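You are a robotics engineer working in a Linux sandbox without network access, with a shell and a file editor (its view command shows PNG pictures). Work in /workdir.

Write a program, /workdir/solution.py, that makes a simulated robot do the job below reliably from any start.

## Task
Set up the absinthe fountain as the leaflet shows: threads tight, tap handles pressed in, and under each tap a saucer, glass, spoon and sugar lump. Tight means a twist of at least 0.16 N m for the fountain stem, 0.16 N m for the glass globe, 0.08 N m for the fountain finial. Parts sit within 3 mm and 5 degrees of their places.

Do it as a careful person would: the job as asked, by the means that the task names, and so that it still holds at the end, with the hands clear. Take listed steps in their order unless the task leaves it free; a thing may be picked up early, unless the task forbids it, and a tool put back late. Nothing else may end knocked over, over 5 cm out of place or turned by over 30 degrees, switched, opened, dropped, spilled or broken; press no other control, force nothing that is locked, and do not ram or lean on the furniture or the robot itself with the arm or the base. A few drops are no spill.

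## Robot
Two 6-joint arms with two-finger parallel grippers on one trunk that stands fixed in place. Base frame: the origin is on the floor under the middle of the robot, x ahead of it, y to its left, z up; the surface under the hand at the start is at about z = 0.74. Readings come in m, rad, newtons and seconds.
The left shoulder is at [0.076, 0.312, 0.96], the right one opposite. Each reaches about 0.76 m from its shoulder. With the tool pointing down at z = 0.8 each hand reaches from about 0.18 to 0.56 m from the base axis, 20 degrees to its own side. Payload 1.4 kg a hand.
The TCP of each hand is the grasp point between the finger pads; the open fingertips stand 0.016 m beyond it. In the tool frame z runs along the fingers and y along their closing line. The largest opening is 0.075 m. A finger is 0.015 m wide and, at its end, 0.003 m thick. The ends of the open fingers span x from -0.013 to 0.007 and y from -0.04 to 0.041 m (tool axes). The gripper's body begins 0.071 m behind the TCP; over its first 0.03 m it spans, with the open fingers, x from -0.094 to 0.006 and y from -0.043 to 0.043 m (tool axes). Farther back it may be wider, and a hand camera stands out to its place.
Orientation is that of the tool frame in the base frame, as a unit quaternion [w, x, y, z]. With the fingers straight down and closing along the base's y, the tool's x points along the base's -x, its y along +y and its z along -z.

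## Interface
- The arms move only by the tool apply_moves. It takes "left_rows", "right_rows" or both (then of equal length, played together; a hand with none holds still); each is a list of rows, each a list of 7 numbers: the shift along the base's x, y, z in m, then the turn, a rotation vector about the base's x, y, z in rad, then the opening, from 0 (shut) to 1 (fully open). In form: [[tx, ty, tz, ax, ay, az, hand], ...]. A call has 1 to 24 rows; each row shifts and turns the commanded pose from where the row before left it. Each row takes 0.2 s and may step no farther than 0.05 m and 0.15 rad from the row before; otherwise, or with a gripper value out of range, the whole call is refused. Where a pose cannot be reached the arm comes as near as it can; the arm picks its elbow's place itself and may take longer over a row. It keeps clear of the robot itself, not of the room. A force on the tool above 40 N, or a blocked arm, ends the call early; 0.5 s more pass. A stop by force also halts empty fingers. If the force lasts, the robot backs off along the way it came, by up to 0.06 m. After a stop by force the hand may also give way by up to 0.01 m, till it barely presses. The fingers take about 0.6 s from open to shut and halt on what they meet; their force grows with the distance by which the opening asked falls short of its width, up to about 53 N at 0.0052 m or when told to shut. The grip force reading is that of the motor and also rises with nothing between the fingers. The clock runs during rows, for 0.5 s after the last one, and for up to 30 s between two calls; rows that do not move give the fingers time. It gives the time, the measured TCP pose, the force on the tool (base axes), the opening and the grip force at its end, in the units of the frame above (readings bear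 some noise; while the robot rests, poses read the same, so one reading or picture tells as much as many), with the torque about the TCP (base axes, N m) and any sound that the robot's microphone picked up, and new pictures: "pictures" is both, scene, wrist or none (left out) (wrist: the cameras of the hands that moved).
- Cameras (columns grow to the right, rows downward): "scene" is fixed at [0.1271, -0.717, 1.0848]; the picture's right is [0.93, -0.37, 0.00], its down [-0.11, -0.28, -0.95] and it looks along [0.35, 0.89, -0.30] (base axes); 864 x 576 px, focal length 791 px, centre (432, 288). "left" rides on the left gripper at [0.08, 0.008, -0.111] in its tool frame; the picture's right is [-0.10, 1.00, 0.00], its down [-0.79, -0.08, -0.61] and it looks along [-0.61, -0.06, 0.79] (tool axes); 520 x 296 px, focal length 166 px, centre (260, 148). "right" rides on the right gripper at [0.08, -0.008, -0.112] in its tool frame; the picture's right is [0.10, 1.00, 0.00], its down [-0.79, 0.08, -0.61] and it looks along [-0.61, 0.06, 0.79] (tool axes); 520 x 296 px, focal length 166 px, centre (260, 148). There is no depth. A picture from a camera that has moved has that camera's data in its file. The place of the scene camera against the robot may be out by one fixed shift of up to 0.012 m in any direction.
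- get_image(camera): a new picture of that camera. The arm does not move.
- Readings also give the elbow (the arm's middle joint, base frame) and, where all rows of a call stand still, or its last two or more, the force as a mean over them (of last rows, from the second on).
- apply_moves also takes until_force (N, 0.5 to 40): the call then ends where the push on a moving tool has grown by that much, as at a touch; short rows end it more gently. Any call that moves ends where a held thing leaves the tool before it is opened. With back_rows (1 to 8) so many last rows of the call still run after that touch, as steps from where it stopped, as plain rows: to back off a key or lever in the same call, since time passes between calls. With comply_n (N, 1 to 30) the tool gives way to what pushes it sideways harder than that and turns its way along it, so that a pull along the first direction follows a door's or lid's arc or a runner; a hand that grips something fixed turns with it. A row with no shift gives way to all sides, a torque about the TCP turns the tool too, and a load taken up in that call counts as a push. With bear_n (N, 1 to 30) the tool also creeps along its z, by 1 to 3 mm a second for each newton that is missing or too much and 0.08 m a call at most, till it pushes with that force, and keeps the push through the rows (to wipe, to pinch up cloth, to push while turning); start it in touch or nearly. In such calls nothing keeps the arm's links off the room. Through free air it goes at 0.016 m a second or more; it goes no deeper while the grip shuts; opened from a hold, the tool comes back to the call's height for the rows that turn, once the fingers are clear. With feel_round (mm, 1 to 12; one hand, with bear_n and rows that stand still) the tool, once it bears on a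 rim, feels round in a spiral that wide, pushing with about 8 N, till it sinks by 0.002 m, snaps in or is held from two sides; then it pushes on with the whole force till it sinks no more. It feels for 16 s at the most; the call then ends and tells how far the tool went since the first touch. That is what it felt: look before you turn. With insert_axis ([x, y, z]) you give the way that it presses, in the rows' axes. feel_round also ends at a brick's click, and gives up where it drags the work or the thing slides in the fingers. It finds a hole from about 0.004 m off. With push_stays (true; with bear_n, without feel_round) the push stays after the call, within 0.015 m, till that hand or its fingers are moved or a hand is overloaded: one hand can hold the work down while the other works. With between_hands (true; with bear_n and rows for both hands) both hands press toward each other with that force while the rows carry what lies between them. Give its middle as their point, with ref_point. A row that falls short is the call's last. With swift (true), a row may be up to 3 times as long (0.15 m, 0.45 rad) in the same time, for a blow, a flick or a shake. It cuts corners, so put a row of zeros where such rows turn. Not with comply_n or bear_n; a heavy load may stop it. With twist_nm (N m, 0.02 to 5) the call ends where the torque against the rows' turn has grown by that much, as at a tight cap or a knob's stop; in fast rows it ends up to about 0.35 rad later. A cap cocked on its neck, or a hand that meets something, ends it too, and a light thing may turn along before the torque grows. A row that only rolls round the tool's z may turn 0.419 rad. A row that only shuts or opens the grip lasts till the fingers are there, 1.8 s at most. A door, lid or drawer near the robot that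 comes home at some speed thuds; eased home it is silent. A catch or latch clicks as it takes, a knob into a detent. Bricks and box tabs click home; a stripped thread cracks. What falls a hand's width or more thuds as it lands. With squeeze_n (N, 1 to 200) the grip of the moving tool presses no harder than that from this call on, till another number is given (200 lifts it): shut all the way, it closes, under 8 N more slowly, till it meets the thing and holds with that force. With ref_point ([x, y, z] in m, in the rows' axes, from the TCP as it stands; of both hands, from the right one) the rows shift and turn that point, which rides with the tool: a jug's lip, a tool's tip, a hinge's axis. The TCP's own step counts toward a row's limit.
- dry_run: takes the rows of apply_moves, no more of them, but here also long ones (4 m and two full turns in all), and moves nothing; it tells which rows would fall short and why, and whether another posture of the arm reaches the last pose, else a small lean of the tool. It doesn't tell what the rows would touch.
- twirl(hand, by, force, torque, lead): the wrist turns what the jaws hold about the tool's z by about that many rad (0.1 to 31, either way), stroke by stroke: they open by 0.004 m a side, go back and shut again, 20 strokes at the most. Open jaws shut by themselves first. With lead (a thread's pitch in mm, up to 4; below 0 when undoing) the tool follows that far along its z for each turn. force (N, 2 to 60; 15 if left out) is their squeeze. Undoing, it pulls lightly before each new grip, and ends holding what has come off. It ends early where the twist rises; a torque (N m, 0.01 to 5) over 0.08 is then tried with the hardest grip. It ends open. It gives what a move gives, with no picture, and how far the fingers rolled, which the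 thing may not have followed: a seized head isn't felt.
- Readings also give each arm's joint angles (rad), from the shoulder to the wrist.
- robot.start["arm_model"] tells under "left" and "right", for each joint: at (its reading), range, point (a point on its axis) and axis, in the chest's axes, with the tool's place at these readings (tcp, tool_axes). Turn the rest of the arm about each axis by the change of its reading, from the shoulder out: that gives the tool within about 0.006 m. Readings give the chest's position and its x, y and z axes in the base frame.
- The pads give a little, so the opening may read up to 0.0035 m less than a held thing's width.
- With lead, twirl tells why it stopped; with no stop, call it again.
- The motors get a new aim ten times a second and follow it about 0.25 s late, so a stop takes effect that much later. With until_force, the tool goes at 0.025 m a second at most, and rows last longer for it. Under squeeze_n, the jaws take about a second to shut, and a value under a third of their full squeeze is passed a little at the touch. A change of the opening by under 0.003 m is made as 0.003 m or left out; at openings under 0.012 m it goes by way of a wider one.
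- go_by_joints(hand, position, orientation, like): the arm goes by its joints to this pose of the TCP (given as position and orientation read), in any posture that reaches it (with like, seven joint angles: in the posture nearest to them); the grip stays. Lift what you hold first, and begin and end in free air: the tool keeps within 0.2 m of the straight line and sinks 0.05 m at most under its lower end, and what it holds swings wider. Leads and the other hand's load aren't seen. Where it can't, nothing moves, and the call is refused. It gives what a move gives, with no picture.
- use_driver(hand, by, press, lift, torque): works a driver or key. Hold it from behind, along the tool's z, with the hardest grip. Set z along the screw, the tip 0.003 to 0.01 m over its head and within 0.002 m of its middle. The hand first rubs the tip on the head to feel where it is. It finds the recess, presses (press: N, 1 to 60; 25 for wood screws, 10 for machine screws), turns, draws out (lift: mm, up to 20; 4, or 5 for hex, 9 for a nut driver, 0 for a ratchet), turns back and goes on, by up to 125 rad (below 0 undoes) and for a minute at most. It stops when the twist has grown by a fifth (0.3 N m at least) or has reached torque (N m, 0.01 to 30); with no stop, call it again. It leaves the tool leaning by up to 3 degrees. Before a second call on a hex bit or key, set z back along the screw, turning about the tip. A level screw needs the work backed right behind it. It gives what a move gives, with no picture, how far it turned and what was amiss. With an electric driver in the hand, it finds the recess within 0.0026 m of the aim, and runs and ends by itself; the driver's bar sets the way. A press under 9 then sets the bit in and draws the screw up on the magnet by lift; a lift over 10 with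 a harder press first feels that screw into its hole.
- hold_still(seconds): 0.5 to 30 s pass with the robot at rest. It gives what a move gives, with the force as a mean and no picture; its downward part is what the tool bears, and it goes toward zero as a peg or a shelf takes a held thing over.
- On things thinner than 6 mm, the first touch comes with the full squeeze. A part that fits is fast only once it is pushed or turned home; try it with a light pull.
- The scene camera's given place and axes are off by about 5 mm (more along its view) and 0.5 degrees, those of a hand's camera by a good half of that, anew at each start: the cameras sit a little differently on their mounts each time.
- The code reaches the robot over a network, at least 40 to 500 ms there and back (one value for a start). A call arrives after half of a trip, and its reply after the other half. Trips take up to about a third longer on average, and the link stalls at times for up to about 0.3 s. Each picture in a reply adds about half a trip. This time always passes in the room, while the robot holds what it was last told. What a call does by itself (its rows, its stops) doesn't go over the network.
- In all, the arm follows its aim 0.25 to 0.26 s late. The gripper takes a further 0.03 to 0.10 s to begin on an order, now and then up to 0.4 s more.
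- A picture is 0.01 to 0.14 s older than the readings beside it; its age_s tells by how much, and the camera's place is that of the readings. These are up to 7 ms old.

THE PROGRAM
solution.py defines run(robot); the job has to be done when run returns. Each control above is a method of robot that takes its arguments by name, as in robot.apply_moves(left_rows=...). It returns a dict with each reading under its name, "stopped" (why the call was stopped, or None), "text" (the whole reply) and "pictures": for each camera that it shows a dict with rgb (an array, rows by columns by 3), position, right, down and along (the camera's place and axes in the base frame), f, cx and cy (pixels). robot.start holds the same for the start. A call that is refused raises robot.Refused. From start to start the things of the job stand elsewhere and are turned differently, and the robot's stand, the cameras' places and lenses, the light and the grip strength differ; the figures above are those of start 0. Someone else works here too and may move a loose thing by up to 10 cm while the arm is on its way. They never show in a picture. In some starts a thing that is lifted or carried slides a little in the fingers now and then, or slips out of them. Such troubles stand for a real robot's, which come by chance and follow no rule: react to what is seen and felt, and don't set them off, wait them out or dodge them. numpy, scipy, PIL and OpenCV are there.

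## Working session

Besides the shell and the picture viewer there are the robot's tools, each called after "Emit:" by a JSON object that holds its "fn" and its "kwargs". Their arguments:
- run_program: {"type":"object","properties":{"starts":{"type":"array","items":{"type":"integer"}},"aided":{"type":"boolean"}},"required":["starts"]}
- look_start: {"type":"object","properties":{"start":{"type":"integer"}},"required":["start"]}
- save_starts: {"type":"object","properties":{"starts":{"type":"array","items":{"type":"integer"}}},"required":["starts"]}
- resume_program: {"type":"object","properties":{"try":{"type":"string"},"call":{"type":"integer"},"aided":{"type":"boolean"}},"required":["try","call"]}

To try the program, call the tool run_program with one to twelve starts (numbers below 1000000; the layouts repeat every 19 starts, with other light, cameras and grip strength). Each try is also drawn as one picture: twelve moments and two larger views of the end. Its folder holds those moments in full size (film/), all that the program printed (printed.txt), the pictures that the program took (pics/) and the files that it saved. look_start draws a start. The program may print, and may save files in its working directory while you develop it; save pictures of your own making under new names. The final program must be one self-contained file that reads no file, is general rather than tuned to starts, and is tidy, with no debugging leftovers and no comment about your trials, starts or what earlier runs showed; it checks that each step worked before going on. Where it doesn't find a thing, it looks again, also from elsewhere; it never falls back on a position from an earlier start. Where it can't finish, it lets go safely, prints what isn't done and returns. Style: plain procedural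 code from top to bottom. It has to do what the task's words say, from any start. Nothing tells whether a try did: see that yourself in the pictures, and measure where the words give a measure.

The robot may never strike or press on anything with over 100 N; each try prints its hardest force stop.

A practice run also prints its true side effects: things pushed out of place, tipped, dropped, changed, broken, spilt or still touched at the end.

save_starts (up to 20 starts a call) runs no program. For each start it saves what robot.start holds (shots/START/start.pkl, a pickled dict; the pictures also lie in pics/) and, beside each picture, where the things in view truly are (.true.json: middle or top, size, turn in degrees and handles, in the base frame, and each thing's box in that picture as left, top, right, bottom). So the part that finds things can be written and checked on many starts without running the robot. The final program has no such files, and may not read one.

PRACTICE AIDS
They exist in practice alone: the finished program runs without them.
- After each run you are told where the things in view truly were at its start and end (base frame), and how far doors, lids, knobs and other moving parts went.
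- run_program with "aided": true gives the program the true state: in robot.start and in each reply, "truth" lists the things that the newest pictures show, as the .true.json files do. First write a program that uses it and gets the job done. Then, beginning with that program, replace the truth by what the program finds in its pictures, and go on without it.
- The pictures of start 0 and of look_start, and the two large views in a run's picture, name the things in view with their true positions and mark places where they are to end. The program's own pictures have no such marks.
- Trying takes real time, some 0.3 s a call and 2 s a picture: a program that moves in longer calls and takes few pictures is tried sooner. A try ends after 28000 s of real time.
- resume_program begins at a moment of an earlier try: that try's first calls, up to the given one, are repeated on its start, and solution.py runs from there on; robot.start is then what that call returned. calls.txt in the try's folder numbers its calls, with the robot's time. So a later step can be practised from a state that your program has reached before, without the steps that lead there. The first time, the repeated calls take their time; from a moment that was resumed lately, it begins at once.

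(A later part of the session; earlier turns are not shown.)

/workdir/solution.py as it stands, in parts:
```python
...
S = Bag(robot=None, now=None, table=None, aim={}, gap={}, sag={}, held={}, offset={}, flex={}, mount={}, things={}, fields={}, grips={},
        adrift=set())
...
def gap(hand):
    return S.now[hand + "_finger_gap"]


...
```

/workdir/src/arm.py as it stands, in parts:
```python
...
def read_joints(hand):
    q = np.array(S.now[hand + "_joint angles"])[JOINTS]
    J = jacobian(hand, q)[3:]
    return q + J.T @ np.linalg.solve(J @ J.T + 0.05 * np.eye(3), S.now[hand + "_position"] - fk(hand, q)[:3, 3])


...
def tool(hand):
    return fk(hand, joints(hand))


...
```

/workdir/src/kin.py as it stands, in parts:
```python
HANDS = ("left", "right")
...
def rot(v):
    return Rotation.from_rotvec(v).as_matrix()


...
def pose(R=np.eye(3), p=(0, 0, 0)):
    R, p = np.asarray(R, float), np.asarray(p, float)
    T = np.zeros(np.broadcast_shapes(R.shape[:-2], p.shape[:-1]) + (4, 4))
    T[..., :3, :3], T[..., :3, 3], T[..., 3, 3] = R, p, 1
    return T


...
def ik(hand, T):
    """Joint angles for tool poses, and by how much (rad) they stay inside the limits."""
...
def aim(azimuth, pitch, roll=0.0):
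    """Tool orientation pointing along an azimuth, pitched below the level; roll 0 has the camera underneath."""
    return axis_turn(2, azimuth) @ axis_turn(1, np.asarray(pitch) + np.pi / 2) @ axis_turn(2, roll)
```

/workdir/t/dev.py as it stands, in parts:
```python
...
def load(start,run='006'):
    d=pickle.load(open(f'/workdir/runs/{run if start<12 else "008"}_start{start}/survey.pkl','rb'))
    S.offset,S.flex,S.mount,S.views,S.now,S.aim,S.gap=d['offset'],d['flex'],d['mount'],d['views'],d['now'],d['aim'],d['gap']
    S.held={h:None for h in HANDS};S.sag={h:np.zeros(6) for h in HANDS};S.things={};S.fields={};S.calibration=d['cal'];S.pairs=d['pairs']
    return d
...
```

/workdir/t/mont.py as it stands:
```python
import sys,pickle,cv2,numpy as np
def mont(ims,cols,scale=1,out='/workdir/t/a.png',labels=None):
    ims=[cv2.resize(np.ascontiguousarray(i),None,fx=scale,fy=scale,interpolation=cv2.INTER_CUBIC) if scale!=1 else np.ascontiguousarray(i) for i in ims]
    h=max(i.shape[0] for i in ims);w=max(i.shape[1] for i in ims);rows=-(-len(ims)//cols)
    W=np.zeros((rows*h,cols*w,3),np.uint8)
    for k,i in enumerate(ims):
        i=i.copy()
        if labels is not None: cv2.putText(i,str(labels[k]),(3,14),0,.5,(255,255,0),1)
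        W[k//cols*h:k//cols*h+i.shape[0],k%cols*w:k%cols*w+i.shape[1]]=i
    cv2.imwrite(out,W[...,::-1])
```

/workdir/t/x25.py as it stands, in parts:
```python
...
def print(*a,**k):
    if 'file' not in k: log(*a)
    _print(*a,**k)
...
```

```bash
cd /workdir; cat src/find.py; cat t/dev.py; cat t/sum.py
```

```text
PAINTED = {GOLD: GOLD, WOOD: WOOD, RED: RED, BLUE: BLUE, BLACK: BLACK, WHITE: WHITE, STEEL: WHITE}


def on_table(x, y, yaw, rest):
    return S.table @ pose(axis_turn(2, yaw), np.stack(np.broadcast_arrays(x, y, 0), -1)) @ rest


def up():
    return S.table[:3, 2]


def horizontal(vector):
    return vector - (vector @ up()) * up()


def middle(thing):
    return carry(world_pose(thing), thing.shape.centre)


def grid_over(low, high, step):
    return [np.arange(a, b + step / 2, step) for a, b in zip(low, high)]


def level_warp(view, image, xs, ys, height):
    """What a picture shows at the cells of a level grid over the table, and how far ahead these lie."""
    M = (inv(view.pose) @ S.table)[:3] @ np.array([[xs[1] - xs[0], 0, xs[0]], [0, ys[1] - ys[0], ys[0]], [0, 0, height], [0, 0, 1]])
    H = np.array([[view.f, 0, view.centre[0]], [0, view.f, view.centre[1]], [0, 0, 1]]) @ M
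    depth = np.float32(M[2, 0] * np.arange(len(xs)) + M[2, 2]) + np.float32(M[2, 1] * np.arange(len(ys)))[:, None]
    return cv2.warpPerspective(image, H, (len(xs), len(ys)), flags=cv2.INTER_LINEAR | cv2.WARP_INVERSE_MAP), depth


def cover(mask, view, piece, place):
    pixels, depth = project(view, carry(place @ piece.place, piece.skin[::len(piece.skin) // 500 + 1, :3]))
    if (depth > 0.02).sum() > 3:
        outline = cv2.convexHull(np.int32(pixels[depth > 0.02].round()))
        cv2.polylines(cv2.fillConvexPoly(mask, outline, 1), [outline], True, 1, 3)
    return mask


def open_view(view, paint=None, skip=()):
    """The pixels that show neither an arm nor a known thing of that paint."""
    mask = view.mask.copy()
    pixels, depth = project(view, view.arm[:, :3])
    for (u, v), d, r in zip(pixels[depth > 0.05], depth[depth > 0.05], view.arm[depth > 0.05, 3]):
        cv2.circle(mask, (int(u), int(v)), int(r / d * view.f), 1, -1)
    for thing in S.things.values():
        for piece in thing.shape.pieces:
            if thing.name not in skip and not thing.lost and paint is not None and PAINTED.get(piece.material) == paint:
                cover(mask, view, piece, place_in(view, thing))
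    return np.float32(mask == 0)


def paint_layers(views, paint, xs, ys, heights, skip):
    """For each height, how well the pictures agree that the cells of a grid have that paint."""
    sums = np.zeros((len(heights), len(ys), len(xs), 2), np.float32)
    leaflet = S.things.get("leaflet")
    board = inv(leaflet.pose @ leaflet.shape.pieces[0].place) @ S.table if leaflet else np.eye(4)
    behind = [board[0, 0] * xs + board[0, 1] * ys[:, None] + board[0, 2] * height + board[0, 3] > 0 for height in heights]
    for view in views:
        free = open_view(view, paint, skip)
        screen = cover(np.zeros_like(free), view, leaflet.shape.pieces[0], leaflet.pose) if leaflet else 0 * free
        image = np.dstack([np.float32(likeness(view, np.float32(view.rgb), paint)) * free, free, screen])
        for total, height, far in zip(sums, heights, behind):
            seen, depth = level_warp(view, image, xs, ys, height)
            total += seen[..., :2] * ((depth > 0.04) * (1 - far * seen[..., 2]) / (depth * depth + 0.02))[..., None]
    return sums[..., 0] / (sums[..., 1] + 4)


def yaws_of(form, rest, step):
    upright = rest[2, 2] > 0.999
    if upright and form.folds == 0:
        return np.zeros(1)
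    span = 2 * np.pi / (form.folds if upright else 1)
    return np.linspace(0, span, int(np.clip(span * form.size / step, 6, 72)), endpoint=False)


def best_cells(scores, yaws, xs, ys, rest, apart, count):
    """The places at the highest peaks of scores that are given for each yaw and cell."""
    top = scores.max(0)
    rows, columns = np.nonzero(top == ndimage.maximum_filter(top, 2 * int(apart / (xs[1] - xs[0])) + 1))
    found = []
    for k in np.argsort(-top[rows, columns])[:count]:
        i, j = rows[k], columns[k]
        found.append((float(top[i, j]), on_table(xs[j], ys[i], yaws[scores[:, i, j].argmax()], rest)))
    return found


def paint_scan(form, rest, views, low, high, skip=()):
    """Likely places of a shape on the table, going by its colours."""
    cell = np.clip(form.size / 22, 0.003, 0.007)
    xs, ys = grid_over(low - form.size / 2, high + form.size / 2, cell)
    side = np.arange(-int(form.size / cell) - 4, int(form.size / cell) + 5) * cell
    flat = np.stack(np.meshgrid(side, side), -1).reshape(-1, 2)
    yaws = yaws_of(form, rest, 2.2 * cell)
    scores = np.zeros((len(yaws), len(ys), len(xs)), np.float32)
    heights = carry(rest, form.skin)[:, 2]
    shown = form.normals @ rest[2, :3] > -0.3
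    paints = {PAINTED[m] for m in set(form.paints) if m in PAINTED and (form.paints == m).mean() > 0.03}
    for paint in paints:
        pieces = [p for p in form.pieces if PAINTED.get(p.material) == paint]
        own = shown & np.isin(form.paints, [p.material for p in pieces])
        levels = np.unique(np.round(np.percentile(heights[own], (15, 40, 65, 90)) / 0.003)) * 0.003
        away = np.array([pieces_distance(pieces, carry(inv(rest), np.c_[flat, np.full(len(flat), z)])) for z in levels])
        inside, around = away < 0.53 * cell, (away > 1.3 * cell) & (away < 3.7 * cell)
        masks = np.float32(inside / inside.sum() - 0.8 * around / around.sum()).reshape(len(levels), len(side), -1)
        for layer, mask in zip(paint_layers(views, paint, xs, ys, levels, skip), masks):
            for score, yaw in zip(scores, yaws):
                turn = cv2.getRotationMatrix2D((len(side) // 2,) * 2, -np.degrees(yaw), 1)
                score += cv2.filter2D(layer, -1, cv2.warpAffine(mask, turn, mask.shape)) / len(paints)
    scores[:, :, (xs < low[0]) | (xs > high[0])] = -1
    scores[:, (ys < low[1]) | (ys > high[1])] = -1
    return best_cells(scores, yaws, xs, ys, rest, min(form.size / 2, 0.02), 5)


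def edge_field(view):
    """For eight directions, how much more of an edge each pixel is near than its surroundings are; last, if it is in view."""
    if id(view) not in S.fields:
        image = cv2.GaussianBlur(np.float32(view.rgb), (0, 0), 0.6)
        gx, gy = cv2.Sobel(image, -1, 1, 0) / 8, cv2.Sobel(image, -1, 0, 1) / 8
        xx, yy, xy, light = (cv2.transform(x, THIRDS[None]) for x in (gx * gx, gy * gy, gx * gy, image))
        free, fields = open_view(view), []
        strength = free * (xx + yy) / (xx + yy + (0.5 * view.grain + 0.03 * (light + 20)) ** 2)
        for angle in np.float32(np.arange(8) * np.pi / 4):
            along = np.square(np.square(0.5 + ((xx - yy) * np.cos(angle) + 2 * xy * np.sin(angle)) / (2 * (xx + yy) + 1e-6)))
            near = cv2.GaussianBlur(cv2.dilate(strength * along, np.ones((3, 3))), (0, 0), 1.05)
            fields.append(near - 0.8 * cv2.blur(near, (19, 19)))
        S.fields[id(view)] = view, np.int8(100 * free * np.array(fields + [free]))
    return S.fields[id(view)][1]


def edge_scores(view, form, place, shifts, most=40):
    """How well a picture shows a shape's edges when it is shifted from a place, and how much of them it could show."""
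    edges = edges_in(view, form, place, most=most)
    if len(edges.points) <= 8:
        return np.zeros((2,) + shifts.shape[:-1])
    pixels = project(view, edges.points + shifts[..., None, :])[0]
    u, v = np.moveaxis(np.clip(np.rint(pixels), 0, 2 * view.centre).astype(int), -1, 0)
    turn = np.rint(np.arctan2(edges.across[:, 1], edges.across[:, 0]) * 8 / np.pi).astype(int) % 8
    return np.array([edge_field(view)[turn, v, u].sum(-1), edge_field(view)[8, v, u].sum(-1)])


def edge_scan(form, rest, views, low, high, skip=()):
    """Likely places of a shape on the table, going by its edges."""
    step = np.clip(form.size / 10, 0.002, 0.004)
    xs, ys = grid_over(low, high, step)
    yaws = yaws_of(form, rest, 2.5 * step)
    scores, weights = np.zeros((2, len(yaws), len(ys), len(xs)), np.float32)
    tiles = [(rows, columns) for rows in np.array_split(np.arange(len(ys)), int(np.ptp(ys) / 0.075) + 1)
             for columns in np.array_split(np.arange(len(xs)), int(np.ptp(xs) / 0.075) + 1)]
    centres = [carry(on_table(xs[c].mean(), ys[r].mean(), 0, rest), form.centre) for r, c in tiles]
    chosen = [best_views(views, centre, 7) for centre in centres]
    for view in views:
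        own = [tile for tile, some in zip(tiles, chosen) if any(v is view for v in some)]
        for (rows, columns), k in product(own, range(len(yaws))):
            x, y = xs[columns], ys[rows]
            shifts = np.stack(np.meshgrid(x - x.mean(), y - y.mean()), -1) @ S.table[:3, :2].T
            score, weight = edge_scores(view, form, on_table(x.mean(), y.mean(), yaws[k], rest), shifts)
            scores[k][np.ix_(rows, columns)] += score
            weights[k][np.ix_(rows, columns)] += weight
    return best_cells(scores / (weights + 4000), yaws, xs, ys, rest, min(form.size / 2, 0.02), 5)


def best_views(views, point, count):
    """Near pictures that show a point from different sides."""
    shown = [v for v in views if in_picture(v, *project(v, point), 12) and not behind_hand(v, point)[0]]
    ways = np.array([v.pose[:3, 3] - point for v in shown]).reshape(-1, 3)
    cost, chosen = np.log(norm(ways, axis=1)), []
    if "leaflet" in S.things and shown:
        cost += 2 * blocked(opaque(SHAPES["leaflet"], S.things["leaflet"].pose, -0.005), point + ways, point)
    for _ in range(min(count, len(shown))):
        k = cost.argmin()
        chosen.append(shown[k])
        cost += 0.4 * np.exp((unit(ways) @ unit(ways[k]) - 1) / 0.05)
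        cost[k] = np.inf
    return chosen


def paint_agreement(form, place, views, skip=(), hand=None):
    """The share of a shape's visible skin that has the right colour in the pictures."""
    shares, weights = [0.5], [1e-3]
    for view in views:
        seen = place if hand is None else view.tools[hand] @ place
        points, eye = carry(seen, form.skin), view.pose[:3, 3]
        facing = (unit(eye - points) * (form.normals @ seen[:3, :3].T)).sum(1)
        kept = np.nonzero((facing > 0.4) & in_picture(view, *project(view, points)) & np.isin(form.paints, (GOLD, WOOD, RED, WHITE)))[0]
        kept = kept[::len(kept) // 120 + 1]
        screens = opaque(form, seen) + screens_before(view, carry(seen, form.centre), form.size, skip)
        kept = kept[~blocked(screens, points[kept], eye) & ~behind_arm(view, points[kept])]
        for material in set(form.paints[kept]):
            own = kept[form.paints[kept] == material]
            shares.append(likeness(view, lookup(view.rgb, project(view, points[own])[0][None])[0].astype(np.float32), material).mean())
            weights.append(len(own))
    return np.average(shares, weights=weights)


def intrusion(form, place, skip):
    """How deep a shape at a place would lie in the known things."""
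    points = carry(place, form.skin[::3])
    if any(t.shape is form and t.name not in skip and not t.lost and norm(middle(t) - carry(place, form.centre)) < 0.7 * form.size for t in S.things.values()):
        return form.size
    return max(-room_for(points, 0.0, skip), 0)


def confirm(form, start, views, skip=(), shift=0.008):
    """Fits a shape that rests on the table to the pictures, and scores how well it explains them."""
    views = best_views(views, carry(start, form.centre), 8)
    ranges = [r for r in (0.008, 0.006, 0.004, 0.003, 0.002) if r <= shift] + [0.001, 0.0005]
    result = fit([guess(form, start, doubt(start, shift, 0.0015, 0.01 if start[:3, 2] @ up() > 0.99 else 0.03, 0.3, up()), skip)], views, ranges)
    result.paint = paint_agreement(form, result.place, views, skip)
    result.score = result.support * (1 if GLASS in form.paints else 0.5 + result.paint) * ramp(intrusion(form, result.place, skip), 0.012, 0.005)
    return result


def find_table(views):
    """Finds the table's outline in a picture from above that is put together from the views."""
    xs, ys = grid_over((0.05, -0.7), (0.98, 1.15), 0.004)
    layers = []
    for view in views:
        seen, depth = level_warp(view, np.dstack([np.log(view.rgb * view.balance + 10), open_view(view)]), xs, ys, 0)
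        layers.append(np.where((seen[..., 3:] > 0.99) & (np.abs(depth[..., None] - 0.3) < 0.25), seen[..., :3], 9).astype(np.float16))
    layers = np.sort(layers, 0)
    top = np.float32(np.take_along_axis(layers, (layers < 9).sum(0, keepdims=True) // 2, 0)[0])
    change = top - np.median(top[(np.abs(ys + 0.1) < 0.2)][:, np.abs(xs - 0.5) < 0.2], (0, 1))
    like = np.float32(np.exp(-change.var(2) / 0.04 ** 2 - change.mean(2) ** 2 / 0.5 ** 2))
    beyond = (np.abs(np.stack(np.meshgrid(*grid_over(-TABLE_HALF - 0.12, TABLE_HALF + 0.12, 0.004)), -1)) - TABLE_HALF).max(-1)
    mask = np.float32(-np.sign(beyond) * (np.abs(beyond) < 0.018))
    yaws = rad(np.arange(-10, 10.1, 0.5))
    turns = [cv2.getRotationMatrix2D((mask.shape[1] / 2, mask.shape[0] / 2), -np.degrees(yaw), 1) for yaw in yaws]
    scores = np.array([cv2.filter2D(like, -1, cv2.warpAffine(mask, turn, mask.shape[::-1]), borderType=cv2.BORDER_CONSTANT) for turn in turns])
    start = best_cells(scores, yaws, xs, ys, np.eye(4), 0.05, 1)[0][1]
    S.table = fit([guess(TABLE, start, doubt(start, 0.01, 0.01, 0.02, 0.02))], views, (0.01, 0.008, 0.006, 0.004, 0.003, 0.002, 0.001, 0.001)).place


def search(kind, views, low, high, skip=(), thorough=False):
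    """The best fit of a kind of thing within a part of the table, or None."""
    form = SHAPES[kind]
    scan = edge_scan if thorough or kind in ("glass", "guard", "sugar", "globe") else paint_scan
    sought, rests = BALL if kind == "globe" else form, form.rests[:None if thorough else form.usual]
    proposals = sorted((p for rest in (BALL.rests if sought is BALL else rests) for p in scan(sought, rest, views, low, high, skip)), key=lambda p: -p[0])
    starts = [start for value, start in proposals if value > 0.5 * proposals[0][0] and intrusion(sought, start, skip) < 0.02][:4 + 3 * thorough]
    results = sorted((confirm(sought, start, views, skip) for start in starts), key=lambda r: -r.score)
    if results and any(rest[2, 2] < 0.9 for rest in rests):
        spots = [carry(inv(S.table) @ r.place, sought.centre)[:2] for r in results[:1 + (sought is BALL)]]
        results = [] if sought is BALL else results
        for spot, rest in product(spots, rests):
            near = edge_scan(form, rest, views, spot - form.size / 4, spot + form.size / 4, skip)
            results += [confirm(form, start, views, skip, 0.004) for value, start in near[:2] if value > 0.7 * near[0][0]]
    return max(results, key=lambda r: r.score, default=None)


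def level_table(views):
    """Sets the table's plane by the heights at which the things on it are seen."""
    rows = []
    for thing in [t for t in S.things.values() if t.kind in ("plinth", "saucer", "lid", "dish", "holder", "rack", "washer stand", "bar stand", "guard")]:
        result = fit([guess(thing.shape, thing.pose, doubt(thing.pose, 0.004, 0.005, 0.01, 0.03, up()), [thing.name])],
                     best_views(views, middle(thing), 12), (0.003, 0.002, 0.001, 0.0005))
        thing.pose = result.place
        x, y, z = carry(inv(S.table), result.place[:3, 3])
        rows.append(np.array([1, x, y, z]) / np.sqrt(result.spread[5, 5] + 0.0005 ** 2))
    rows = np.r_[rows, np.diag([100, 200, 200, 0])]
    lift, along_x, along_y = np.linalg.lstsq(rows[:, :3], rows[:, 3])[0]
    S.table = S.table @ pose(rot([along_y, -along_x, 0]), (0, 0, lift))
import os
os.environ['OPENBLAS_NUM_THREADS']='1'
import sys,pickle,time,glob,json
sys.path.insert(0,'/workdir/t')
for _m in open('/workdir/src/ORDER').read().split():
    exec(compile(open(f'/workdir/src/{_m}.py').read(),f'/workdir/src/{_m}.py','exec'))
from mont import mont
np.set_printoptions(precision=3,suppress=True,linewidth=200)
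def reset():
    for h in HANDS: S.offset[h]=np.zeros(6);S.flex[h]=USUAL_FLEX.copy();S.mount[h]=nominal_mount(h);S.held[h]=None
def truth(start):
    out={}
    for c in ['scene','left','right']:
        for t in json.load(open(f'/workdir/shots/{start%19}/pics/000_{c}.true.json'))['things']:
            out[(t['name'],tuple(t['centre']))]=t
    return list(out.values())
def load(start,run='006'):
    d=pickle.load(open(f'/workdir/runs/{run if start<12 else "008"}_start{start}/survey.pkl','rb'))
    S.offset,S.flex,S.mount,S.views,S.now,S.aim,S.gap=d['offset'],d['flex'],d['mount'],d['views'],d['now'],d['aim'],d['gap']
    S.held={h:None for h in HANDS};S.sag={h:np.zeros(6) for h in HANDS};S.things={};S.fields={};S.calibration=d['cal'];S.pairs=d['pairs']
    return d
def cloud():
    P=S.pairs;V=S.views
    first=np.cumsum([0]+[len(v.spots) for v in V[:30]]);spots=np.concatenate([v.spots for v in V[:30]]);T=np.array([v.pose for v in V])
    a=np.einsum('nij,nj->ni',T[P[:,0],:3,:3],spots[first[P[:,0]]+P[:,1]]);b=np.einsum('nij,nj->ni',T[P[:,2],:3,:3],spots[first[P[:,2]]+P[:,3]])
    ca,cb=T[P[:,0],:3,3],T[P[:,2],:3,3];n=np.cross(a,b);nn=(n*n).sum(1)
    ta=(np.cross(cb-ca,b)*n).sum(1)/nn;tb=(np.cross(cb-ca,a)*n).sum(1)/nn
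    ok=(nn>0.3**2)&(ta>0.05)&(tb>0.05)&(ta<.6)&(tb<.6)
    return ((ca+a*ta[:,None]+cb+b*tb[:,None])/2)[ok]
def rectify(v,T,xs,ys):
    G=np.stack([*np.meshgrid(xs,ys),np.zeros((len(ys),len(xs)))],-1)
    u,d=project(v,G@T[:3,:3].T+T[:3,3]);u=np.float32(u);u[d<.02]=-99
    return cv2.remap(v.rgb,u[...,0],u[...,1],cv2.INTER_CUBIC),cv2.remap(1-hand_mask(v),u[...,0],u[...,1],cv2.INTER_NEAREST)>0,d
def ortho(views,T,xs,ys):
    A=[]
    for v in views:
        im,ok,d=rectify(v,T,xs,ys);A.append(np.where((ok&(d<.5))[...,None],np.float32(im),np.nan))
    import warnings;warnings.simplefilter('ignore')
    return np.uint8(np.nan_to_num(np.nanmedian(A,0)))
def grid(im,xs,ys,step,every=1):
    im=np.ascontiguousarray(im);ov=im.copy()
    for ax,vals in enumerate((xs,ys)):
        for k in range(int(np.ceil(min(vals)/step)),int(np.floor(max(vals)/step))+1):
            p=int(round((k*step-vals[0])/(vals[1]-vals[0])))
            cv2.line(ov,*([(p,0),(p,9999)] if ax==0 else [(0,p),(9999,p)]),(0,255,255) if k%every==0 else (0,140,140),1)
            if k%every==0: cv2.putText(im,'%g'%round(k*step*1000),(p+2,10) if ax==0 else (0,p-2),0,.38,(255,255,0),1);cv2.putText(ov,'%g'%round(k*step*1000),(p+2,10) if ax==0 else (0,p-2),0,.38,(255,255,0),1)
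    return cv2.addWeighted(im,.7,ov,.3,0)
def close():
    load(0);return pickle.load(open('/workdir/runs/007_start0/close.pkl','rb'))
def facing(v,X,up=EZ):
    z=unit(X-v.pose[:3,3]);x=unit(np.cross(z,up));return pose(np.stack([x,np.cross(z,x),z],1),X)
def upgrade(V):
    for v in V:
        if hasattr(v,'tools'): v.mask=hand_mask(v);continue
        P=v.pose.copy();T=v.tool.copy();q=v.q.copy()
        v.time=1.0;v.gaps={v.hand:v.gap,other(v.hand):.075};v.facing=rest_joints(other(v.hand))-S.offset[other(v.hand)];v.facing_torque=np.zeros(6)
        place_view(v);v.pose,v.tool,v.q=P,T,q;v.tools[v.hand]=T;prepare(v)
    return V
def overlay(v,items,X,r,size=380,aspect=.76,up=EZ,skip=()):
    T=facing(v,X,up);xs=np.linspace(-r,r,size);k=int(size*(1-aspect)/2);ys=xs[k:size-k];im=rectify(v,T,xs,ys)[0];eye=v.pose[:3,3]
    for form,place in items:
        e=edges_in(v,form,place,screens_before(v,carry(place,form.centre),form.size,skip),most=600);d=e.points-eye;P=eye+d*(((X-eye)@T[:3,2])/(d@T[:3,2]))[:,None];L=carry(inv(T),P)
        for (x,y,_),o in zip(L,e.outline): cv2.circle(im,(int((x-xs[0])/(xs[1]-xs[0])*16),int((y-ys[0])/(xs[1]-xs[0])*16)),12,(0,255,0) if o else (255,0,255),-1,cv2.LINE_AA,4)
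    return im
def found(s):
    load(s);upgrade(S.views);S.table,P=pickle.load(open(f'/workdir/t/found{s}.pkl','rb'))
    for n,p in P.items(): add_thing(n,SHAPES[n.rstrip(' 12')],p)
    add_thing('room',SURROUNDINGS,S.table)
def topview(scale=450,extra=()):
    im=np.full((int(.75*scale),int(1.45*scale),3),30,np.uint8);px=lambda P:np.int32(np.c_[(.98-P[:,1])*scale,(.88-P[:,0])*scale])
    cv2.fillConvexPoly(im,cv2.convexHull(px(carry(S.table,TABLE.corners))),(70,75,85))
    for h in HANDS:
        for r in (.5,.6,.7): cv2.circle(im,tuple(px(np.array([[.06,.3*SIDE[h]]]))[0]),int(r*scale),(0,110,0) if h=='left' else (110,0,0),1)
    col={GOLD:(230,180,0),STEEL:(170,190,200),GLASS:(90,200,230),WHITE:(235,235,235),WOOD:(150,100,60),RED:(255,0,0),BLUE:(0,0,255),BLACK:(0,0,0),GREY:(120,120,120)}
    A=[(carry(t.pose,t.shape.skin),t.shape.paints) for t in S.things.values() if t.kind in SHAPES]+[(P,np.full(len(P),RED)) for P in extra]
    P=np.concatenate([a for a,_ in A]);M=np.concatenate([m for _,m in A]);o=np.argsort(P[:,2])
    for (u,v),m in zip(px(P[o]),M[o]): cv2.circle(im,(int(u),int(v)),0,col[m],-1)
    return im
def state(run,cp):
    d=pickle.load(open(f'/workdir/runs/{run}/cp_{cp}.pkl','rb'));things=d.pop('things');held=d.pop('held');S.__dict__.update(d);S.things={}
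    for n,t in things.items(): add_thing(n,SURROUNDINGS if n=='room' else SHAPES[n.rstrip(' 12')],t['pose']).__dict__.update(t)
    S.held={h:S.things.get(n) for h,n in held.items()}
    C=pickle.load(open(f'/workdir/runs/{run}/calls.pkl','rb'));S.now=[c[3] for c in C if c[0]<=S.count and c[1]!='get_image'][-1]
    S.views=pickle.load(open(f'/workdir/runs/{run}/views.pkl','rb'));return S.views
def dpose(A,B):
    return 'd%s r%s'%(((B[:3,3]-A[:3,3])*1000).round(1),np.degrees(rotvec(B[:3,:3]@A[:3,:3].T)).round(2))
def fitload(run,k):
    d=sorted(glob.glob(f'/workdir/runs/{run}*'),key=len)[0];f=pickle.load(open(f'{d}/fits/f{k:03d}.pkl','rb'));S.table=f['table'];S.things={};S.fields={}
    for n,t in f['things'].items(): add_thing(n,SURROUNDINGS if n=='room' else SHAPES[t['kind'].replace('ghost ','')],t['pose']).__dict__.update(t)
    for t in S.things.values(): t.parent=S.things.get(t.parent)
    S.held={h:next((t for t in S.things.values() if t.hand==h),None) for h in HANDS}
    V=[Bag(**{a:(cv2.imdecode(b,-1) if a in('rgb','mask') else b) for a,b in pickle.load(open(f'{d}/fits/v{i:03d}.pkl','rb')).items()}) for i in f['views']]
    return Bag(**f),S.things[f['name']],V
def crop(v,items,X,r,skip=(),n=400):
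    z=unit(X-v.pose[:3,3]);x=unit(np.cross(z,EZ));T=pose(np.stack([x,np.cross(z,x),z],1),X);xs=np.linspace(-r,r,n);eye=v.pose[:3,3]
    u=np.float32(project(v,carry(T,np.stack([*np.meshgrid(xs,xs),np.zeros((n,n))],-1)))[0]);im=cv2.remap(v.rgb,u[...,0],u[...,1],cv2.INTER_CUBIC)
    for form,place in items:
        e=edges_in(v,form,place,screens_before(v,carry(place,form.centre),form.size,skip),most=150);d=e.points-eye;L=carry(inv(T),eye+d*(((X-eye)@z)/(d@z))[:,None])
        for a,b,_ in L: cv2.circle(im,(int((a-xs[0])/(xs[1]-xs[0])*16),int((b-xs[0])/(xs[1]-xs[0])*16)),12,(0,255,0),-1,cv2.LINE_AA,4)
    return im
def note(*a): pass
def log(*a): print(*a)
def moment(run,k,cp,count=None):
    """state at fit k of a run (calibration from checkpoint cp), with the fit applied"""
    d=sorted(glob.glob(f'/workdir/runs/{run}*'),key=len)[0];st=int(d.split('start')[-1])
    if cp: c=pickle.load(open(cp if '/' in cp else f'{d}/cp_{cp}.pkl','rb'))
    else: load(st);c=dict(adrift=set())
    for key in('things','held','last','count'): c.pop(key,0)
    S.__dict__.update(c);f,th,V=fitload(run,k);C=pickle.load(open(f'{d}/calls.pkl','rb'))
    last=[x for x in C if x[1]!='get_image' and x[3]['clock']<=V[-1].time+.01][-1];S.now=last[3];S.aim=last[4]
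    if f.hand: th.in_hand=f.place
    else: th.pose=f.place
    return f,th,V
def ghosts():
    G={n:add_thing('ghost '+n,S.things[n].shape,np.eye(4)) for n,p,seat in STEPS[:2]+STEPS[3:6]}
    for n,p,seat in STEPS[:2]+STEPS[3:6]: G[n].pose=(G[p].pose if p in G else S.things[p].pose)@seat;G[n].since=1e9
import sys,re,glob
for d in sorted(glob.glob(f'/workdir/runs/{sys.argv[1]}*'),key=lambda s:int(s.split('start')[1])):
    out=[];L=open(d+'/log.txt').read().split('\n')
    for l in L:
        m=re.match(r'\s*(\d+) +(.*)',l)
        if not m:
            if 'Error' in l: out.append(l[:60])
            continue
        t,x=m.groups()
        if x.startswith('====='):
            w=x.split()
            if w[1]=='tighten': out.append('T')
            elif w[1]=='aside': out.append('aside')
            else: out.append((w[1][:3]+(w[2] if w[2] in '12' else ''))+('' if w[-1]=='final' else '>'))
        elif x.startswith(('TROUBLE','REVIEW')): out.append('{%s %s%s}'%(t,'R:'*x.startswith('R'),re.sub(r'\bthe ','',x.split(' ',1)[1])[:34]))
        elif 'found' in x and x[0]=='[': out.append('f'+x.split()[2][1:])
        elif x.startswith('#') and re.search('thud|crack|blocked|force|left the tool',x): out.append('<%s %s>'%(t,re.search('thud|crack|blocked|force|left the tool',x).group()))
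        elif x.startswith(('Stopped','The fountain','end cpu')): out.append('|'+t+' '+x)
    s=' '.join(out)
    for _ in range(3): s=re.sub(r'(\{\d+ ([^}]*)\}\**) \{\d+ \2\}',r'\1*',s)
    s=re.sub(r'(<\d+ left the tool> ?)+','<left> ',s)
    print(d.split('/')[-1],s)
```

```bash
cd /workdir; cat t/r1.py; echo ------; cat t/f2.py; echo -----; cat t/b10.py; python3 t/sum.py 039
```

```text
exec(open('t/dev.py').read())
import re,collections
kinds=sys.argv[2].split(',');out=collections.defaultdict(list)
for d in sorted(sum((glob.glob('runs/%s*'%r) for r in sys.argv[1].split(',')),[])):
    if not os.path.exists(d+'/log.txt'): continue
    for k,what,name in re.findall(r'\[(\d+)\] (place|hold|align|inspect) (\w+)',open(d+'/log.txt').read()):
        if name not in kinds: continue
        try: f,th,V=fitload(os.path.basename(d),int(k))
        except Exception as e: continue
        if len(out[name,what])>int(sys.argv[3]): continue
        a=guess(th.shape,f.start,np.linalg.inv(f.prior),[th.name],f.hand);fit([a],V)
        P=f.place@at(*(np.r_[rng.normal(size=2),0]/1.2*25));b=guess(th.shape,P,np.linalg.inv(f.prior),[th.name],f.hand);fit([b],V)
        out[name,what].append((a.support,b.support,difference(th.shape,a.place,f.place)[0]*1000,os.path.basename(d),k,difference(th.shape,b.place,f.place)[0]*1000))
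for key,v in out.items():
    s=np.array([x[:3] for x in v]);w=np.array([x[1] for x in v if x[5]>6]);print(key,len(v),'sup',np.percentile(s[:,0],[0,10,50]).round(2),'wrong',np.percentile(w,[50,90,100]).round(2),'moved',np.percentile(s[:,2],[50,90,100]).round(1),min(v)[3:5])
------
exec(open('/workdir/t/dev.py').read())
DEBUG=len(sys.argv)>2
NAMES={'marble plinth':'plinth','tap bar':'bar','rubber washer':'washer','ice guard':'guard','fountain lid':'lid','bistro saucer':'saucer','absinthe glass':'glass','absinthe spoon':'spoon','sugar lump':'sugar','fountain stem':'stem','glass globe':'globe','fountain finial':'finial'}
ORD=['plinth','leaflet','saucer 1','saucer 2','holder','bar','bar stand','rack','washer','washer stand','lid','stem','dish','finial','handle 1','handle 2','spoon 1','spoon 2','globe','glass 1','glass 2','guard','sugar 1','sugar 2']
for s in eval(sys.argv[1]):
    load(s);V=upgrade(S.views);S.table=pose(rot([0.0,0.015,0]),(0,0,0.743));find_table(V);out=[];t0=time.time()
    for n in ORD:
        k=n.rstrip(' 12');t=time.time();low,high=-TABLE_HALF-.02,TABLE_HALF+.02
        if k=='sugar': c=carry(inv(S.table),S.things['dish'].pose[:3,3])[:2];low,high=c-.03,c+.03
        r=search(k,V,low,high)
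        if not r or r.score<.15: out.append((n,None));continue
        th=add_thing(n,SHAPES[k],r.place)
        out.append((n,r,time.time()-t))
        if k in('plinth','dish'): level_table(V)
    tr=[(NAMES[t['name']],np.array(t['centre'])) for t in truth(s) if t['name'] in NAMES]
    P=[];Q=[]
    for n,t in S.things.items():
        c=[p for k,p in tr if k==t.kind]
        if c:
            p=min(c,key=lambda p:norm(p-middle(t)));t.true=p
            if norm(p-middle(t))<.04: P.append(middle(t));Q.append(p)
    P,Q=np.array(P),np.array(Q);Rr=Rotation.align_vectors(Q-Q.mean(0),P-P.mean(0))[0]
    print('start',s,'%.0fs'%(time.time()-t0),' '.join('%2d'%(o[1].score*100) if o[1] else '--' for o in out))
    print('   heights',[(n[:3],round(1000*carry(inv(S.table),t.pose[:3,3])[2],1)) for n,t in S.things.items() if t.kind in ('plinth','saucer','lid','dish','holder','rack','guard','glass','leaflet')].__repr__().replace('np.float64','').replace("'",'').replace('(','').replace(')','').replace(',',''),'plinth tilt',np.degrees((inv(S.table)@S.things['plinth'].pose)[:2,2]).round(2))
    for o in out:
        if o[1] is None: continue
        n,r,dt=o;t=S.things[n];e=norm((Rr.apply(middle(t)-P.mean(0))+Q.mean(0)-t.true)[:2])*1000 if hasattr(t,'true') else -1
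        if DEBUG or e>4: print('   %-12s sup%.2f p%.2f sc%.2f err %.0f  %.1fs'%(n,r.support,r.paint,r.score,e,dt),(carry(inv(S.table),middle(t))*1000).round())
    sys.stdout.flush()
    pickle.dump((S.table,{n:t.pose for n,t in S.things.items()}),open(f'/workdir/t/found{s}.pkl','wb'))
-----
exec(open('/workdir/t/dev.py').read())
np.set_printoptions(precision=0,suppress=True,linewidth=200)
run='039_start19';C=pickle.load(open(f'runs/{run}/calls.pkl','rb'));h='right'
for k,t0,t1 in ((200,1765,1780),(201,1780,1799),(202,1799,1806)):
  f,th,V=moment(run,k,'stock');fin=S.things['finial'];fin.pose=th.pose@at(z=32.5);print('fit',k)
  for c in C:
    o=c[3]
    if c[1]=='apply_moves' and t0<o['clock']<=t1 and h+'_rows' in c[2]:
        T=c[4][h];P=[]
        for r in c[2][h+'_rows']: T=pose(rot(r[3:6])@T[:3,:3],T[:3,3]+r[:3]);P.append(T)
        q=ik(h,np.array(P))[0];q=q+S.offset[h]+S.flex[h]*own_torque(h,q);S.now=o;S.aim=dict(c[4]);S.aim[h]=T
        d=pieces_distance(fin.shape.pieces,carry(inv(fin.pose),arm_balls(h,q,gap(h))).reshape(-1,3)).reshape(len(q),-1)-RADII
        print(c[0],'%.0f'%o['clock'],'gap %.0f'%(gap(h)*1000),'room',d.min(1)[:14]*1000,'tcp',carry(inv(fin.pose),tool(h)[:3,3])*1000,np.array(o[h+'_force']))
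039_start19 ste> ste T bar was glo {780 globe met something over its seat} <815 blocked> T <left> {1123 plinth is not where it was put} f.62 han1> han1 han2> han2 gua {1553 guard sits off its place} gua> gua fin T {1796 a pose is out of right arm's reach} T {1805 lid is not where it was} f.70 T lid sau1 sau2 {2576 saucer 2 was not between fingers} f.59 sau2 gla1 {2697 glass 1 is not where it was} f.34 gla1 gla2 {2893 glass 2 was not between fingers} f.37 gla2 {3037 glass 2 sits off its place} gla2 spo1 spo2 sug1 sug2 {3599 R:glass 2 sits off its place} {3599 no grip is within reach}******* {3599 no grip is within reach}** |3599 Stopped: no grip is within reach. |3697 end cpu 280
039_start20 ste> ste T bar was glo {859 globe did not go in}* T han1 <1339 blocked> <1342 blocked> <1345 thud> {1367 plinth is not where it was put} f.54 {1462 handle 1 is not where it was put} f.10 f.13 f.10 f.14 |1761 Stopped: the handle 1 cannot be found. |1773 end cpu 122
039_start22 ste T bar was glo T han1> han1 {1398 handle 1 sits off its place} han1 han2> han2 gua fin {1753 finial is not where it was} f.51 fin T lid {2383 a pose is out of left arm's reach} lid> lid sau1 sau2 gla1 {2769 glass 1 was not between fingers} f.36 gla1 {2809 glass 1 lies otherwise than was th} gla1 {2862 glass 1 moved in fingers} gla2 {3005 glass 2 moved in fingers} spo1 spo2 sug1 sug2> sug2 {3581 sugar 2 sits off its place} sug2 |3921 The fountain is set up. |3921 end cpu 281
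039_start24 ste T bar was glo {757 globe moved in fingers} {778 globe met something over its seat} T han1 han2> han2 {1366 handle 2 did not go in}* gua <left> {1547 guard slipped out of fingers} f.39 gua fin T lid sau1 sau2 gla1 gla2 {2658 glass 2 was not between fingers} f.40 gla2 {2782 glass 2 sits off its place} gla2 spo1 {2974 spoon 1 sits off its place} spo1 spo2 sug1 sug2> sug2 {3433 R:glass 1 sits off its place} {3519 R:spoon 2 sits off its place} sug1> {3567 no grip is within reach}******* {3567 no grip is within reach}** |3567 Stopped: no grip is within reach. |3592 end cpu 214
039_start26 ste T bar {700 bar did not go in} was glo {859 globe met something over its seat}*** {1013 globe did not go in}* T han1> han1 han2 gua fin {1740 finial was not between fingers} f.57 fin <1779 force> {1794 finial was not between fingers} f.62 fin {1840 finial was not between fingers} f.60 fin {1908 finial was not between fingers} f.58 fin T lid sau1 sau2 gla1 {2799 glass 1 lies otherwise than was th} gla1 {2820 glass 1 was not between fingers} f.27 gla1 {2865 glass 1 was not between fingers} f.23 gla1 {2912 glass 1 was not between fingers} f.24 gla1 {2963 glass 1 lies otherwise than was th} gla1 {2976 glass 1 is not where it was} f.26 gla1 {3034 glass 1 was not between fingers}     if time.process_time()>700 or LOST[0]>LOST[1]: raise Run RuntimeError: cpu RuntimeError: cpu |3034 end cpu 147
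039_start32 ste> ste {236 stem lies otherwise than was thoug} ste <left> {254 stem slipped out of fingers} f.74 ste T bar was glo {850 globe is not where it was} f.31 glo <left> {928 globe slipped out of fingers} f.25 glo {983 globe lies otherwise than was thou} glo {1005 globe was not between fingers} f.27 glo {1201 globe did not go in} T han1 {1729 handle 1 did not go in} han2> han2 gua> gua {2087 guard sits off its place} gua fin {2202 finial is not where it was} f.49 fin T lid sau1 sau2 gla1 {3034 glass 1 lies otherwise than was th} gla1 {3054 glass 1 was not between fingers} f.41 gla1 {3098 glass 1 lies otherwise than was th} gla1 {3116 glass 1 was not between fingers} f.41 gla1 {3170 glass 1 lies otherwise than was th} gla1 {3192 glass 1 was not between fingers} f.32 gla1 {3250 glass 1 lies otherwise than was th} gla1 {3275 glass 1 was not between fingers}     if time.process_time()>700 or LOST[0]>LOST[1]: raise Run RuntimeError: cpu RuntimeError: cpu |3275 end cpu 163
```

```bash
cd /workdir; mkdir -p t/found_bak; cp t/found*.pkl t/found_bak/; sed -i "s#^    pickle.dump((S.table#    if DEBUG: pickle.dump((S.table#" t/f2.py
(python3 t/f2.py "range(19)" > t/f2.out 2>&1 &) ; timeout 500 python3 t/r1.py 039 glass,globe,guard,saucer,spoon,sugar,handle,washer,finial,lid,stem,bar 30 2>&1 | sort | cut -c1-170
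```

```text
('bar', 'align') 31 sup [0.25 0.38 0.48] wrong [0.11 0.22 0.25] moved [0.4 1.  1.5] ('039_start20', '108')
('bar', 'hold') 13 sup [0.39 0.46 0.52] wrong [0.16 0.26 0.29] moved [0.2 0.4 0.5] ('039_start26', '24')
('bar', 'inspect') 31 sup [0.   0.   0.42] wrong [0.11 0.15 0.17] moved [0.4 1.8 2.9] ('039_start24', '79')
('bar', 'place') 20 sup [0.47 0.52 0.6 ] wrong [0.11 0.17 0.29] moved [0.1 0.3 0.4] ('039_start26', '23')
('finial', 'align') 10 sup [0.29 0.33 0.37] wrong [0.09 0.24 0.27] moved [0.9 1.9 2.6] ('039_start22', '176')
('finial', 'hold') 10 sup [0.33 0.34 0.38] wrong [0.1  0.14 0.14] moved [0.3 1.  1.2] ('039_start26', '206')
('finial', 'place') 31 sup [0.02 0.3  0.47] wrong [0.07 0.26 0.34] moved [0.4 1.4 1.8] ('039_start32', '211')
('glass', 'align') 30 sup [0.31 0.33 0.43] wrong [0.13 0.17 0.21] moved [0.6 1.9 3.2] ('039_start22', '325')
('glass', 'hold') 19 sup [0.27 0.29 0.43] wrong [0.11 0.29 0.33] moved [0.6 1.3 2.6] ('039_start22', '260')
('glass', 'inspect') 31 sup [0.31 0.33 0.38] wrong [0.1  0.23 0.34] moved [0.8 1.2 1.7] ('039_start22', '297')
('glass', 'place') 31 sup [0.4  0.5  0.71] wrong [0.28 0.62 0.75] moved [1.7 4.4 5.4] ('039_start19', '266')
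('globe', 'align') 31 sup [0.3  0.34 0.42] wrong [0.1  0.17 0.42] moved [0.9 1.8 2.5] ('039_start19', '76')
('globe', 'hold') 24 sup [0.05 0.22 0.37] wrong [0.09 0.15 0.17] moved [0.8 2.6 5.1] ('039_start26', '67')
('globe', 'inspect') 31 sup [0.12 0.28 0.4 ] wrong [0.11 0.25 0.58] moved [0.7 2.  2.6] ('039_start19', '85')
('globe', 'place') 31 sup [0.   0.   0.54] wrong [0.07 0.17 0.8 ] moved [0.5 1.5 2.4] ('039_start24', '75')
('guard', 'align') 14 sup [0.36 0.37 0.42] wrong [0.19 0.26 0.32] moved [0.8 1.2 1.3] ('039_start26', '174')
('guard', 'hold') 18 sup [0.33 0.37 0.44] wrong [0.11 0.25 0.34] moved [0.1 0.3 0.4] ('039_start32', '167')
('guard', 'inspect') 13 sup [0.32 0.33 0.37] wrong [0.15 0.18 0.24] moved [1.7 3.1 5.8] ('039_start32', '203')
('guard', 'place') 31 sup [0.33 0.35 0.43] wrong [0.15 0.29 0.44] moved [0.1 0.3 0.5] ('039_start32', '168')
('handle', 'align') 30 sup [0.25 0.29 0.32] wrong [0.1  0.15 0.19] moved [0.2 1.  1.4] ('039_start22', '138')
('handle', 'hold') 31 sup [0.25 0.3  0.39] wrong [0.11 0.17 0.25] moved [0.2 0.7 0.7] ('039_start22', '109')
('handle', 'inspect') 18 sup [0.15 0.18 0.31] wrong [0.14 0.18 0.22] moved [1.2 2.4 2.9] ('039_start20', '118')
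('handle', 'place') 31 sup [0.32 0.35 0.38] wrong [0.07 0.23 0.3 ] moved [0.2 0.4 0.9] ('039_start19', '95')
('lid', 'align') 20 sup [0.3  0.32 0.43] wrong [0.11 0.19 0.29] moved [0.3 0.9 1.1] ('039_start26', '227')
('lid', 'hold') 12 sup [0.31 0.31 0.39] wrong [0.13 0.22 0.23] moved [0.1 0.3 0.3] ('039_start26', '222')
('lid', 'inspect') 7 sup [0.32 0.32 0.34] wrong [0.1  0.16 0.16] moved [0.8 1.  1. ] ('039_start26', '231')
('lid', 'place') 31 sup [0.27 0.36 0.44] wrong [0.07 0.14 0.2 ] moved [0.5 1.  1.7] ('039_start19', '203')
('saucer', 'align') 31 sup [0.27 0.31 0.39] wrong [0.17 0.23 0.25] moved [0.5 1.4 3. ] ('039_start19', '277')
('saucer', 'hold') 20 sup [0.3  0.33 0.4 ] wrong [0.13 0.25 0.27] moved [0.2 0.6 1.3] ('039_start19', '231')
('saucer', 'inspect') 31 sup [0.29 0.32 0.4 ] wrong [0.13 0.24 0.3 ] moved [0.5 1.1 2.3] ('039_start22', '410')
('saucer', 'place') 31 sup [0.31 0.37 0.41] wrong [0.1  0.27 0.3 ] moved [0.3 0.8 1.3] ('039_start26', '235')
('spoon', 'align') 28 sup [0.39 0.4  0.43] wrong [0.21 0.34 0.37] moved [0.4 0.9 1.3] ('039_start22', '390')
('spoon', 'hold') 14 sup [0.36 0.4  0.43] wrong [0.2  0.26 0.34] moved [0.2 0.5 0.7] ('039_start24', '305')
('spoon', 'inspect') 30 sup [0.4  0.41 0.44] wrong [0.19 0.24 0.3 ] moved [0.4 0.8 4. ] ('039_start22', '398')
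('spoon', 'place') 21 sup [0.44 0.46 0.48] wrong [0.14 0.21 0.27] moved [0.3 0.8 1. ] ('039_start24', '324')
('stem', 'align') 26 sup [0.46 0.5  0.56] wrong [0.12 0.21 0.33] moved [0.6 1.2 2.1] ('039_start26', '41')
('stem', 'hold') 18 sup [0.36 0.45 0.54] wrong [0.11 0.21 0.29] moved [0.4 0.9 1.2] ('039_start26', '3')
('stem', 'inspect') 18 sup [0.38 0.51 0.55] wrong [0.1  0.26 0.39] moved [0.4 1.1 1.3] ('039_start26', '45')
('stem', 'place') 31 sup [0.4  0.42 0.53] wrong [0.1  0.23 0.54] moved [0.5 0.8 4.4] ('039_start26', '2')
('sugar', 'align') 14 sup [0.26 0.41 0.5 ] wrong [0.15 0.25 0.35] moved [0.2 0.7 1.8] ('039_start22', '392')
('sugar', 'hold') 20 sup [0.33 0.35 0.49] wrong [0.15 0.32 0.47] moved [0.1 0.3 0.8] ('039_start22', '359')
('sugar', 'inspect') 13 sup [0.42 0.43 0.48] wrong [0.2  0.26 0.33] moved [0.5 1.  1.2] ('039_start22', '400')
('sugar', 'place') 31 sup [0.26 0.29 0.51] wrong [0.08 0.24 0.32] moved [0.1 0.4 1.1] ('039_start24', '373')
('washer', 'align') 12 sup [0.49 0.5  0.56] wrong [0.11 0.17 0.19] moved [0.5 0.7 0.9] ('039_start26', '52')
('washer', 'hold') 12 sup [0.48 0.5  0.57] wrong [0.14 0.2  0.28] moved [0.2 0.3 0.5] ('039_start26', '51')
('washer', 'inspect') 7 sup [0.45 0.47 0.49] wrong [0.15 0.17 0.17] moved [0.6 1.2 1.9] ('039_start26', '60')
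('washer', 'place') 18 sup [0.58 0.6  0.66] wrong [0.07 0.1  0.13] moved [0.2 0.5 0.8] ('039_start26', '49')
```

```bash
cd /workdir; cat t/f2.out | grep -v heights; cat > t/b11.py <<'E'
exec(open('/workdir/t/dev.py').read())
np.set_printoptions(precision=1,suppress=True,linewidth=220)
run,h,a,b=sys.argv[1],sys.argv[2],int(sys.argv[3]),int(sys.argv[4]);C=pickle.load(open(f'runs/{run}/calls.pkl','rb'))
c0=pickle.load(open(f'runs/{run}/cp_stock.pkl','rb'));S.offset,S.flex,S.mount=c0['offset'],c0['flex'],c0['mount'];S.held={h:None for h in HANDS}
last=None
for c in C:
    o=c[3]
    if c[1]=='apply_moves' and a<=c[0]<=b and h+'_rows' in c[2]:
        T=c[4][h];qa0=ik(h,T)[0]
        for r in c[2][h+'_rows']: T=pose(rot(r[3:6])@T[:3,:3],T[:3,3]+r[:3])
        S.now=o;S.aim=dict(c[4]);S.aim[h]=T;q=read_joints(h);qa=ik(h,T)[0];P=tool(h)[:3,3]
        print(c[0],'%.0f'%o['clock'],len(c[2][h+'_rows']),'gap %.0f'%(gap(h)*1000),'dcmd',(qa-qa0)*1000,'lag',(q-qa)*1000,'dtcp',(P-last)*1000 if last is not None else '',np.array(o[h+'_force']));last=P
print(q)
E
python3 t/b11.py 039_start19 right 1132 1153
```

```text
start 0 41s 79 93 67 64 91 74 76 35 98 83 92 77 41 64 56 53 53 52 53 46 46 42 64 55
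start 1 38s 74 74 66 61 85 63 67 36 92 78 81 78 38 49 43 37 53 50 41 46 42 35 52 49
   sugar 2      sup0.39 p0.77 sc0.49 err 31  0.5s [ -92. -489.   12.]
1132 1776 1 gap 44 dcmd [0. 0. 0. 0. 0. 0.] lag [ -3.7 -14.2   0.6   6.9   1.9   1.7] dtcp  [2.3 1.  1.3]
1135 1778 2 gap 44 dcmd [  7.5  26.4 -22.1  -0.    0.   -0. ] lag [ -5.  -33.9  52.8 -22.7  -1.5  -0.2] dtcp [ -2.6   3.  -10.9] [-0.6 -0.2  0. ]
1136 1779 2 gap 44 dcmd [  1.   21.6 -41.   33.5  -0.   -0. ] lag [ -4.2 -13.   15.   -0.3   0.6  -2.2] dtcp [-0.9  0.2 -1.6] [ 1.7 -0.1  0. ]
1137 1780 2 gap 44 dcmd [ -0.  -23.3  26.6 -24.9   0.   -0. ] lag [ -2.7 -18.6  25.1 -10.3  -1.2  -0.1] dtcp [2.9 2.8 5.4] [-4.5 -1.5  0.3]
1138 1782 6 gap 44 dcmd [  57.8  110.7 -117.2   -7.     5.3   59.5] lag [ -4.7 -40.   63.3 -26.5  -6.5  -3.7] dtcp [ -7.8  30.6 -24.6] [ 4.9  2.8 -1.2]
1139 1783 2 gap 44 dcmd [ -3.6  25.2 -38.9  25.9  -0.   -0. ] lag [ -3.1 -10.5  23.    4.3  -3.4  -3.6] dtcp [-2.9 -3.7 -8.4] [ 2.1  1.3 -0.1]
1140 1784 2 gap 44 dcmd [ -0.8 -30.7  32.5 -31.3   0.    0.1] lag [-1.2 -0.1  0.7  7.1 -1.1 -3.8] dtcp [6.8 4.3 7.8] [3.  2.5 0.3]
1141 1785 2 gap 44 dcmd [-1.1 -7.3 18.   0.1 -0.  -0. ] lag [ -1.7 -18.7  43.7 -15.   -1.2  -2.7] dtcp [-3.7 -3.2 -2.2] [ 0.   0.  -0.5]
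1142 1786 2 gap 44 dcmd [  0.2  16.1 -39.2  19.6   0.   -0.1] lag [ -1.1 -24.9  49.9 -17.   -1.5  -2.6] dtcp [1.5 1.5 3.4] [ 5.2  3.8 -1.3]
1144 1787 2 gap 44 dcmd [  0.1  40.1 -40.1  40.1   0.   -0.1] lag [ -2.1 -41.9  81.2 -36.5  -3.3  -0.6] dtcp [-5.7 -3.6 -9.4] [1.2 1.3 0.6]
1145 1788 2 gap 44 dcmd [  0.3  40.  -39.8  39.9  -0.    0. ] lag [ -1.8 -46.1  75.1 -29.9  -1.5  -2.7] dtcp [-5.6 -3.5 -6.3] [-2.6 -1.1  1. ]
1146 1789 2 gap 44 dcmd [  0.5  10.8 -40.7   0.3  -0.    0. ] lag [ -3.4 -86.8 155.3 -80.5  -1.1  -2.6] dtcp [7.5 3.9 5.4] [2.4 1.4 1.3]
1147 1790 2 gap 44 dcmd [  1.4  43.8 -47.7  43.9   0.   -0.1] lag [ -2.4 -45.4  74.7 -19.    0.8  -0.5] dtcp [-10.3  -5.2 -11.1] [2.  2.  2.6]
1148 1792 2 gap 44 dcmd [ -0.1 -28.  -22.9 -28.9   0.   -0. ] lag [ -3.  -80.3 162.2 -83.    0.3   1.5] dtcp [16.6  9.9 15.7] [ 2.8  1.  -1.2]
1149 1793 2 gap 44 dcmd [ 0.3  2.4 14.7 12.   0.  -0. ] lag [ -1.9 -71.4 143.9 -73.6   0.5   1.6] dtcp [-5.8 -2.8 -5. ] [-0.1 -0.5 -0.2]
1150 1794 2 gap 44 dcmd [-0.7 -0.  -4.7 11.2  0.   0.1] lag [ -2.7 -82.5 164.3 -80.2   0.3   1.4] dtcp [-2.  -2.1  1.8] [ 3.3  1.8 -0.7]
1151 1796 3 gap 21 dcmd [0. 0. 0. 0. 0. 0.] lag [  -1.5  -99.2  157.9 -100.4    2.6    1.5] dtcp [ 8.2  5.3 10.8] [1.9 0.7 3.3]
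1153 1798 5 gap 44 dcmd [-105.  -285.5  450.  -206.4 -132.   -92.3] lag [  0.  -42.6  45.  -29.1   4.8   4.8] dtcp [  7.5 -34.9  30.9] [-7.4 -3.  -0.3]
[ 0.4  1.1  0.8  1.2  1.2 -1.3]
```

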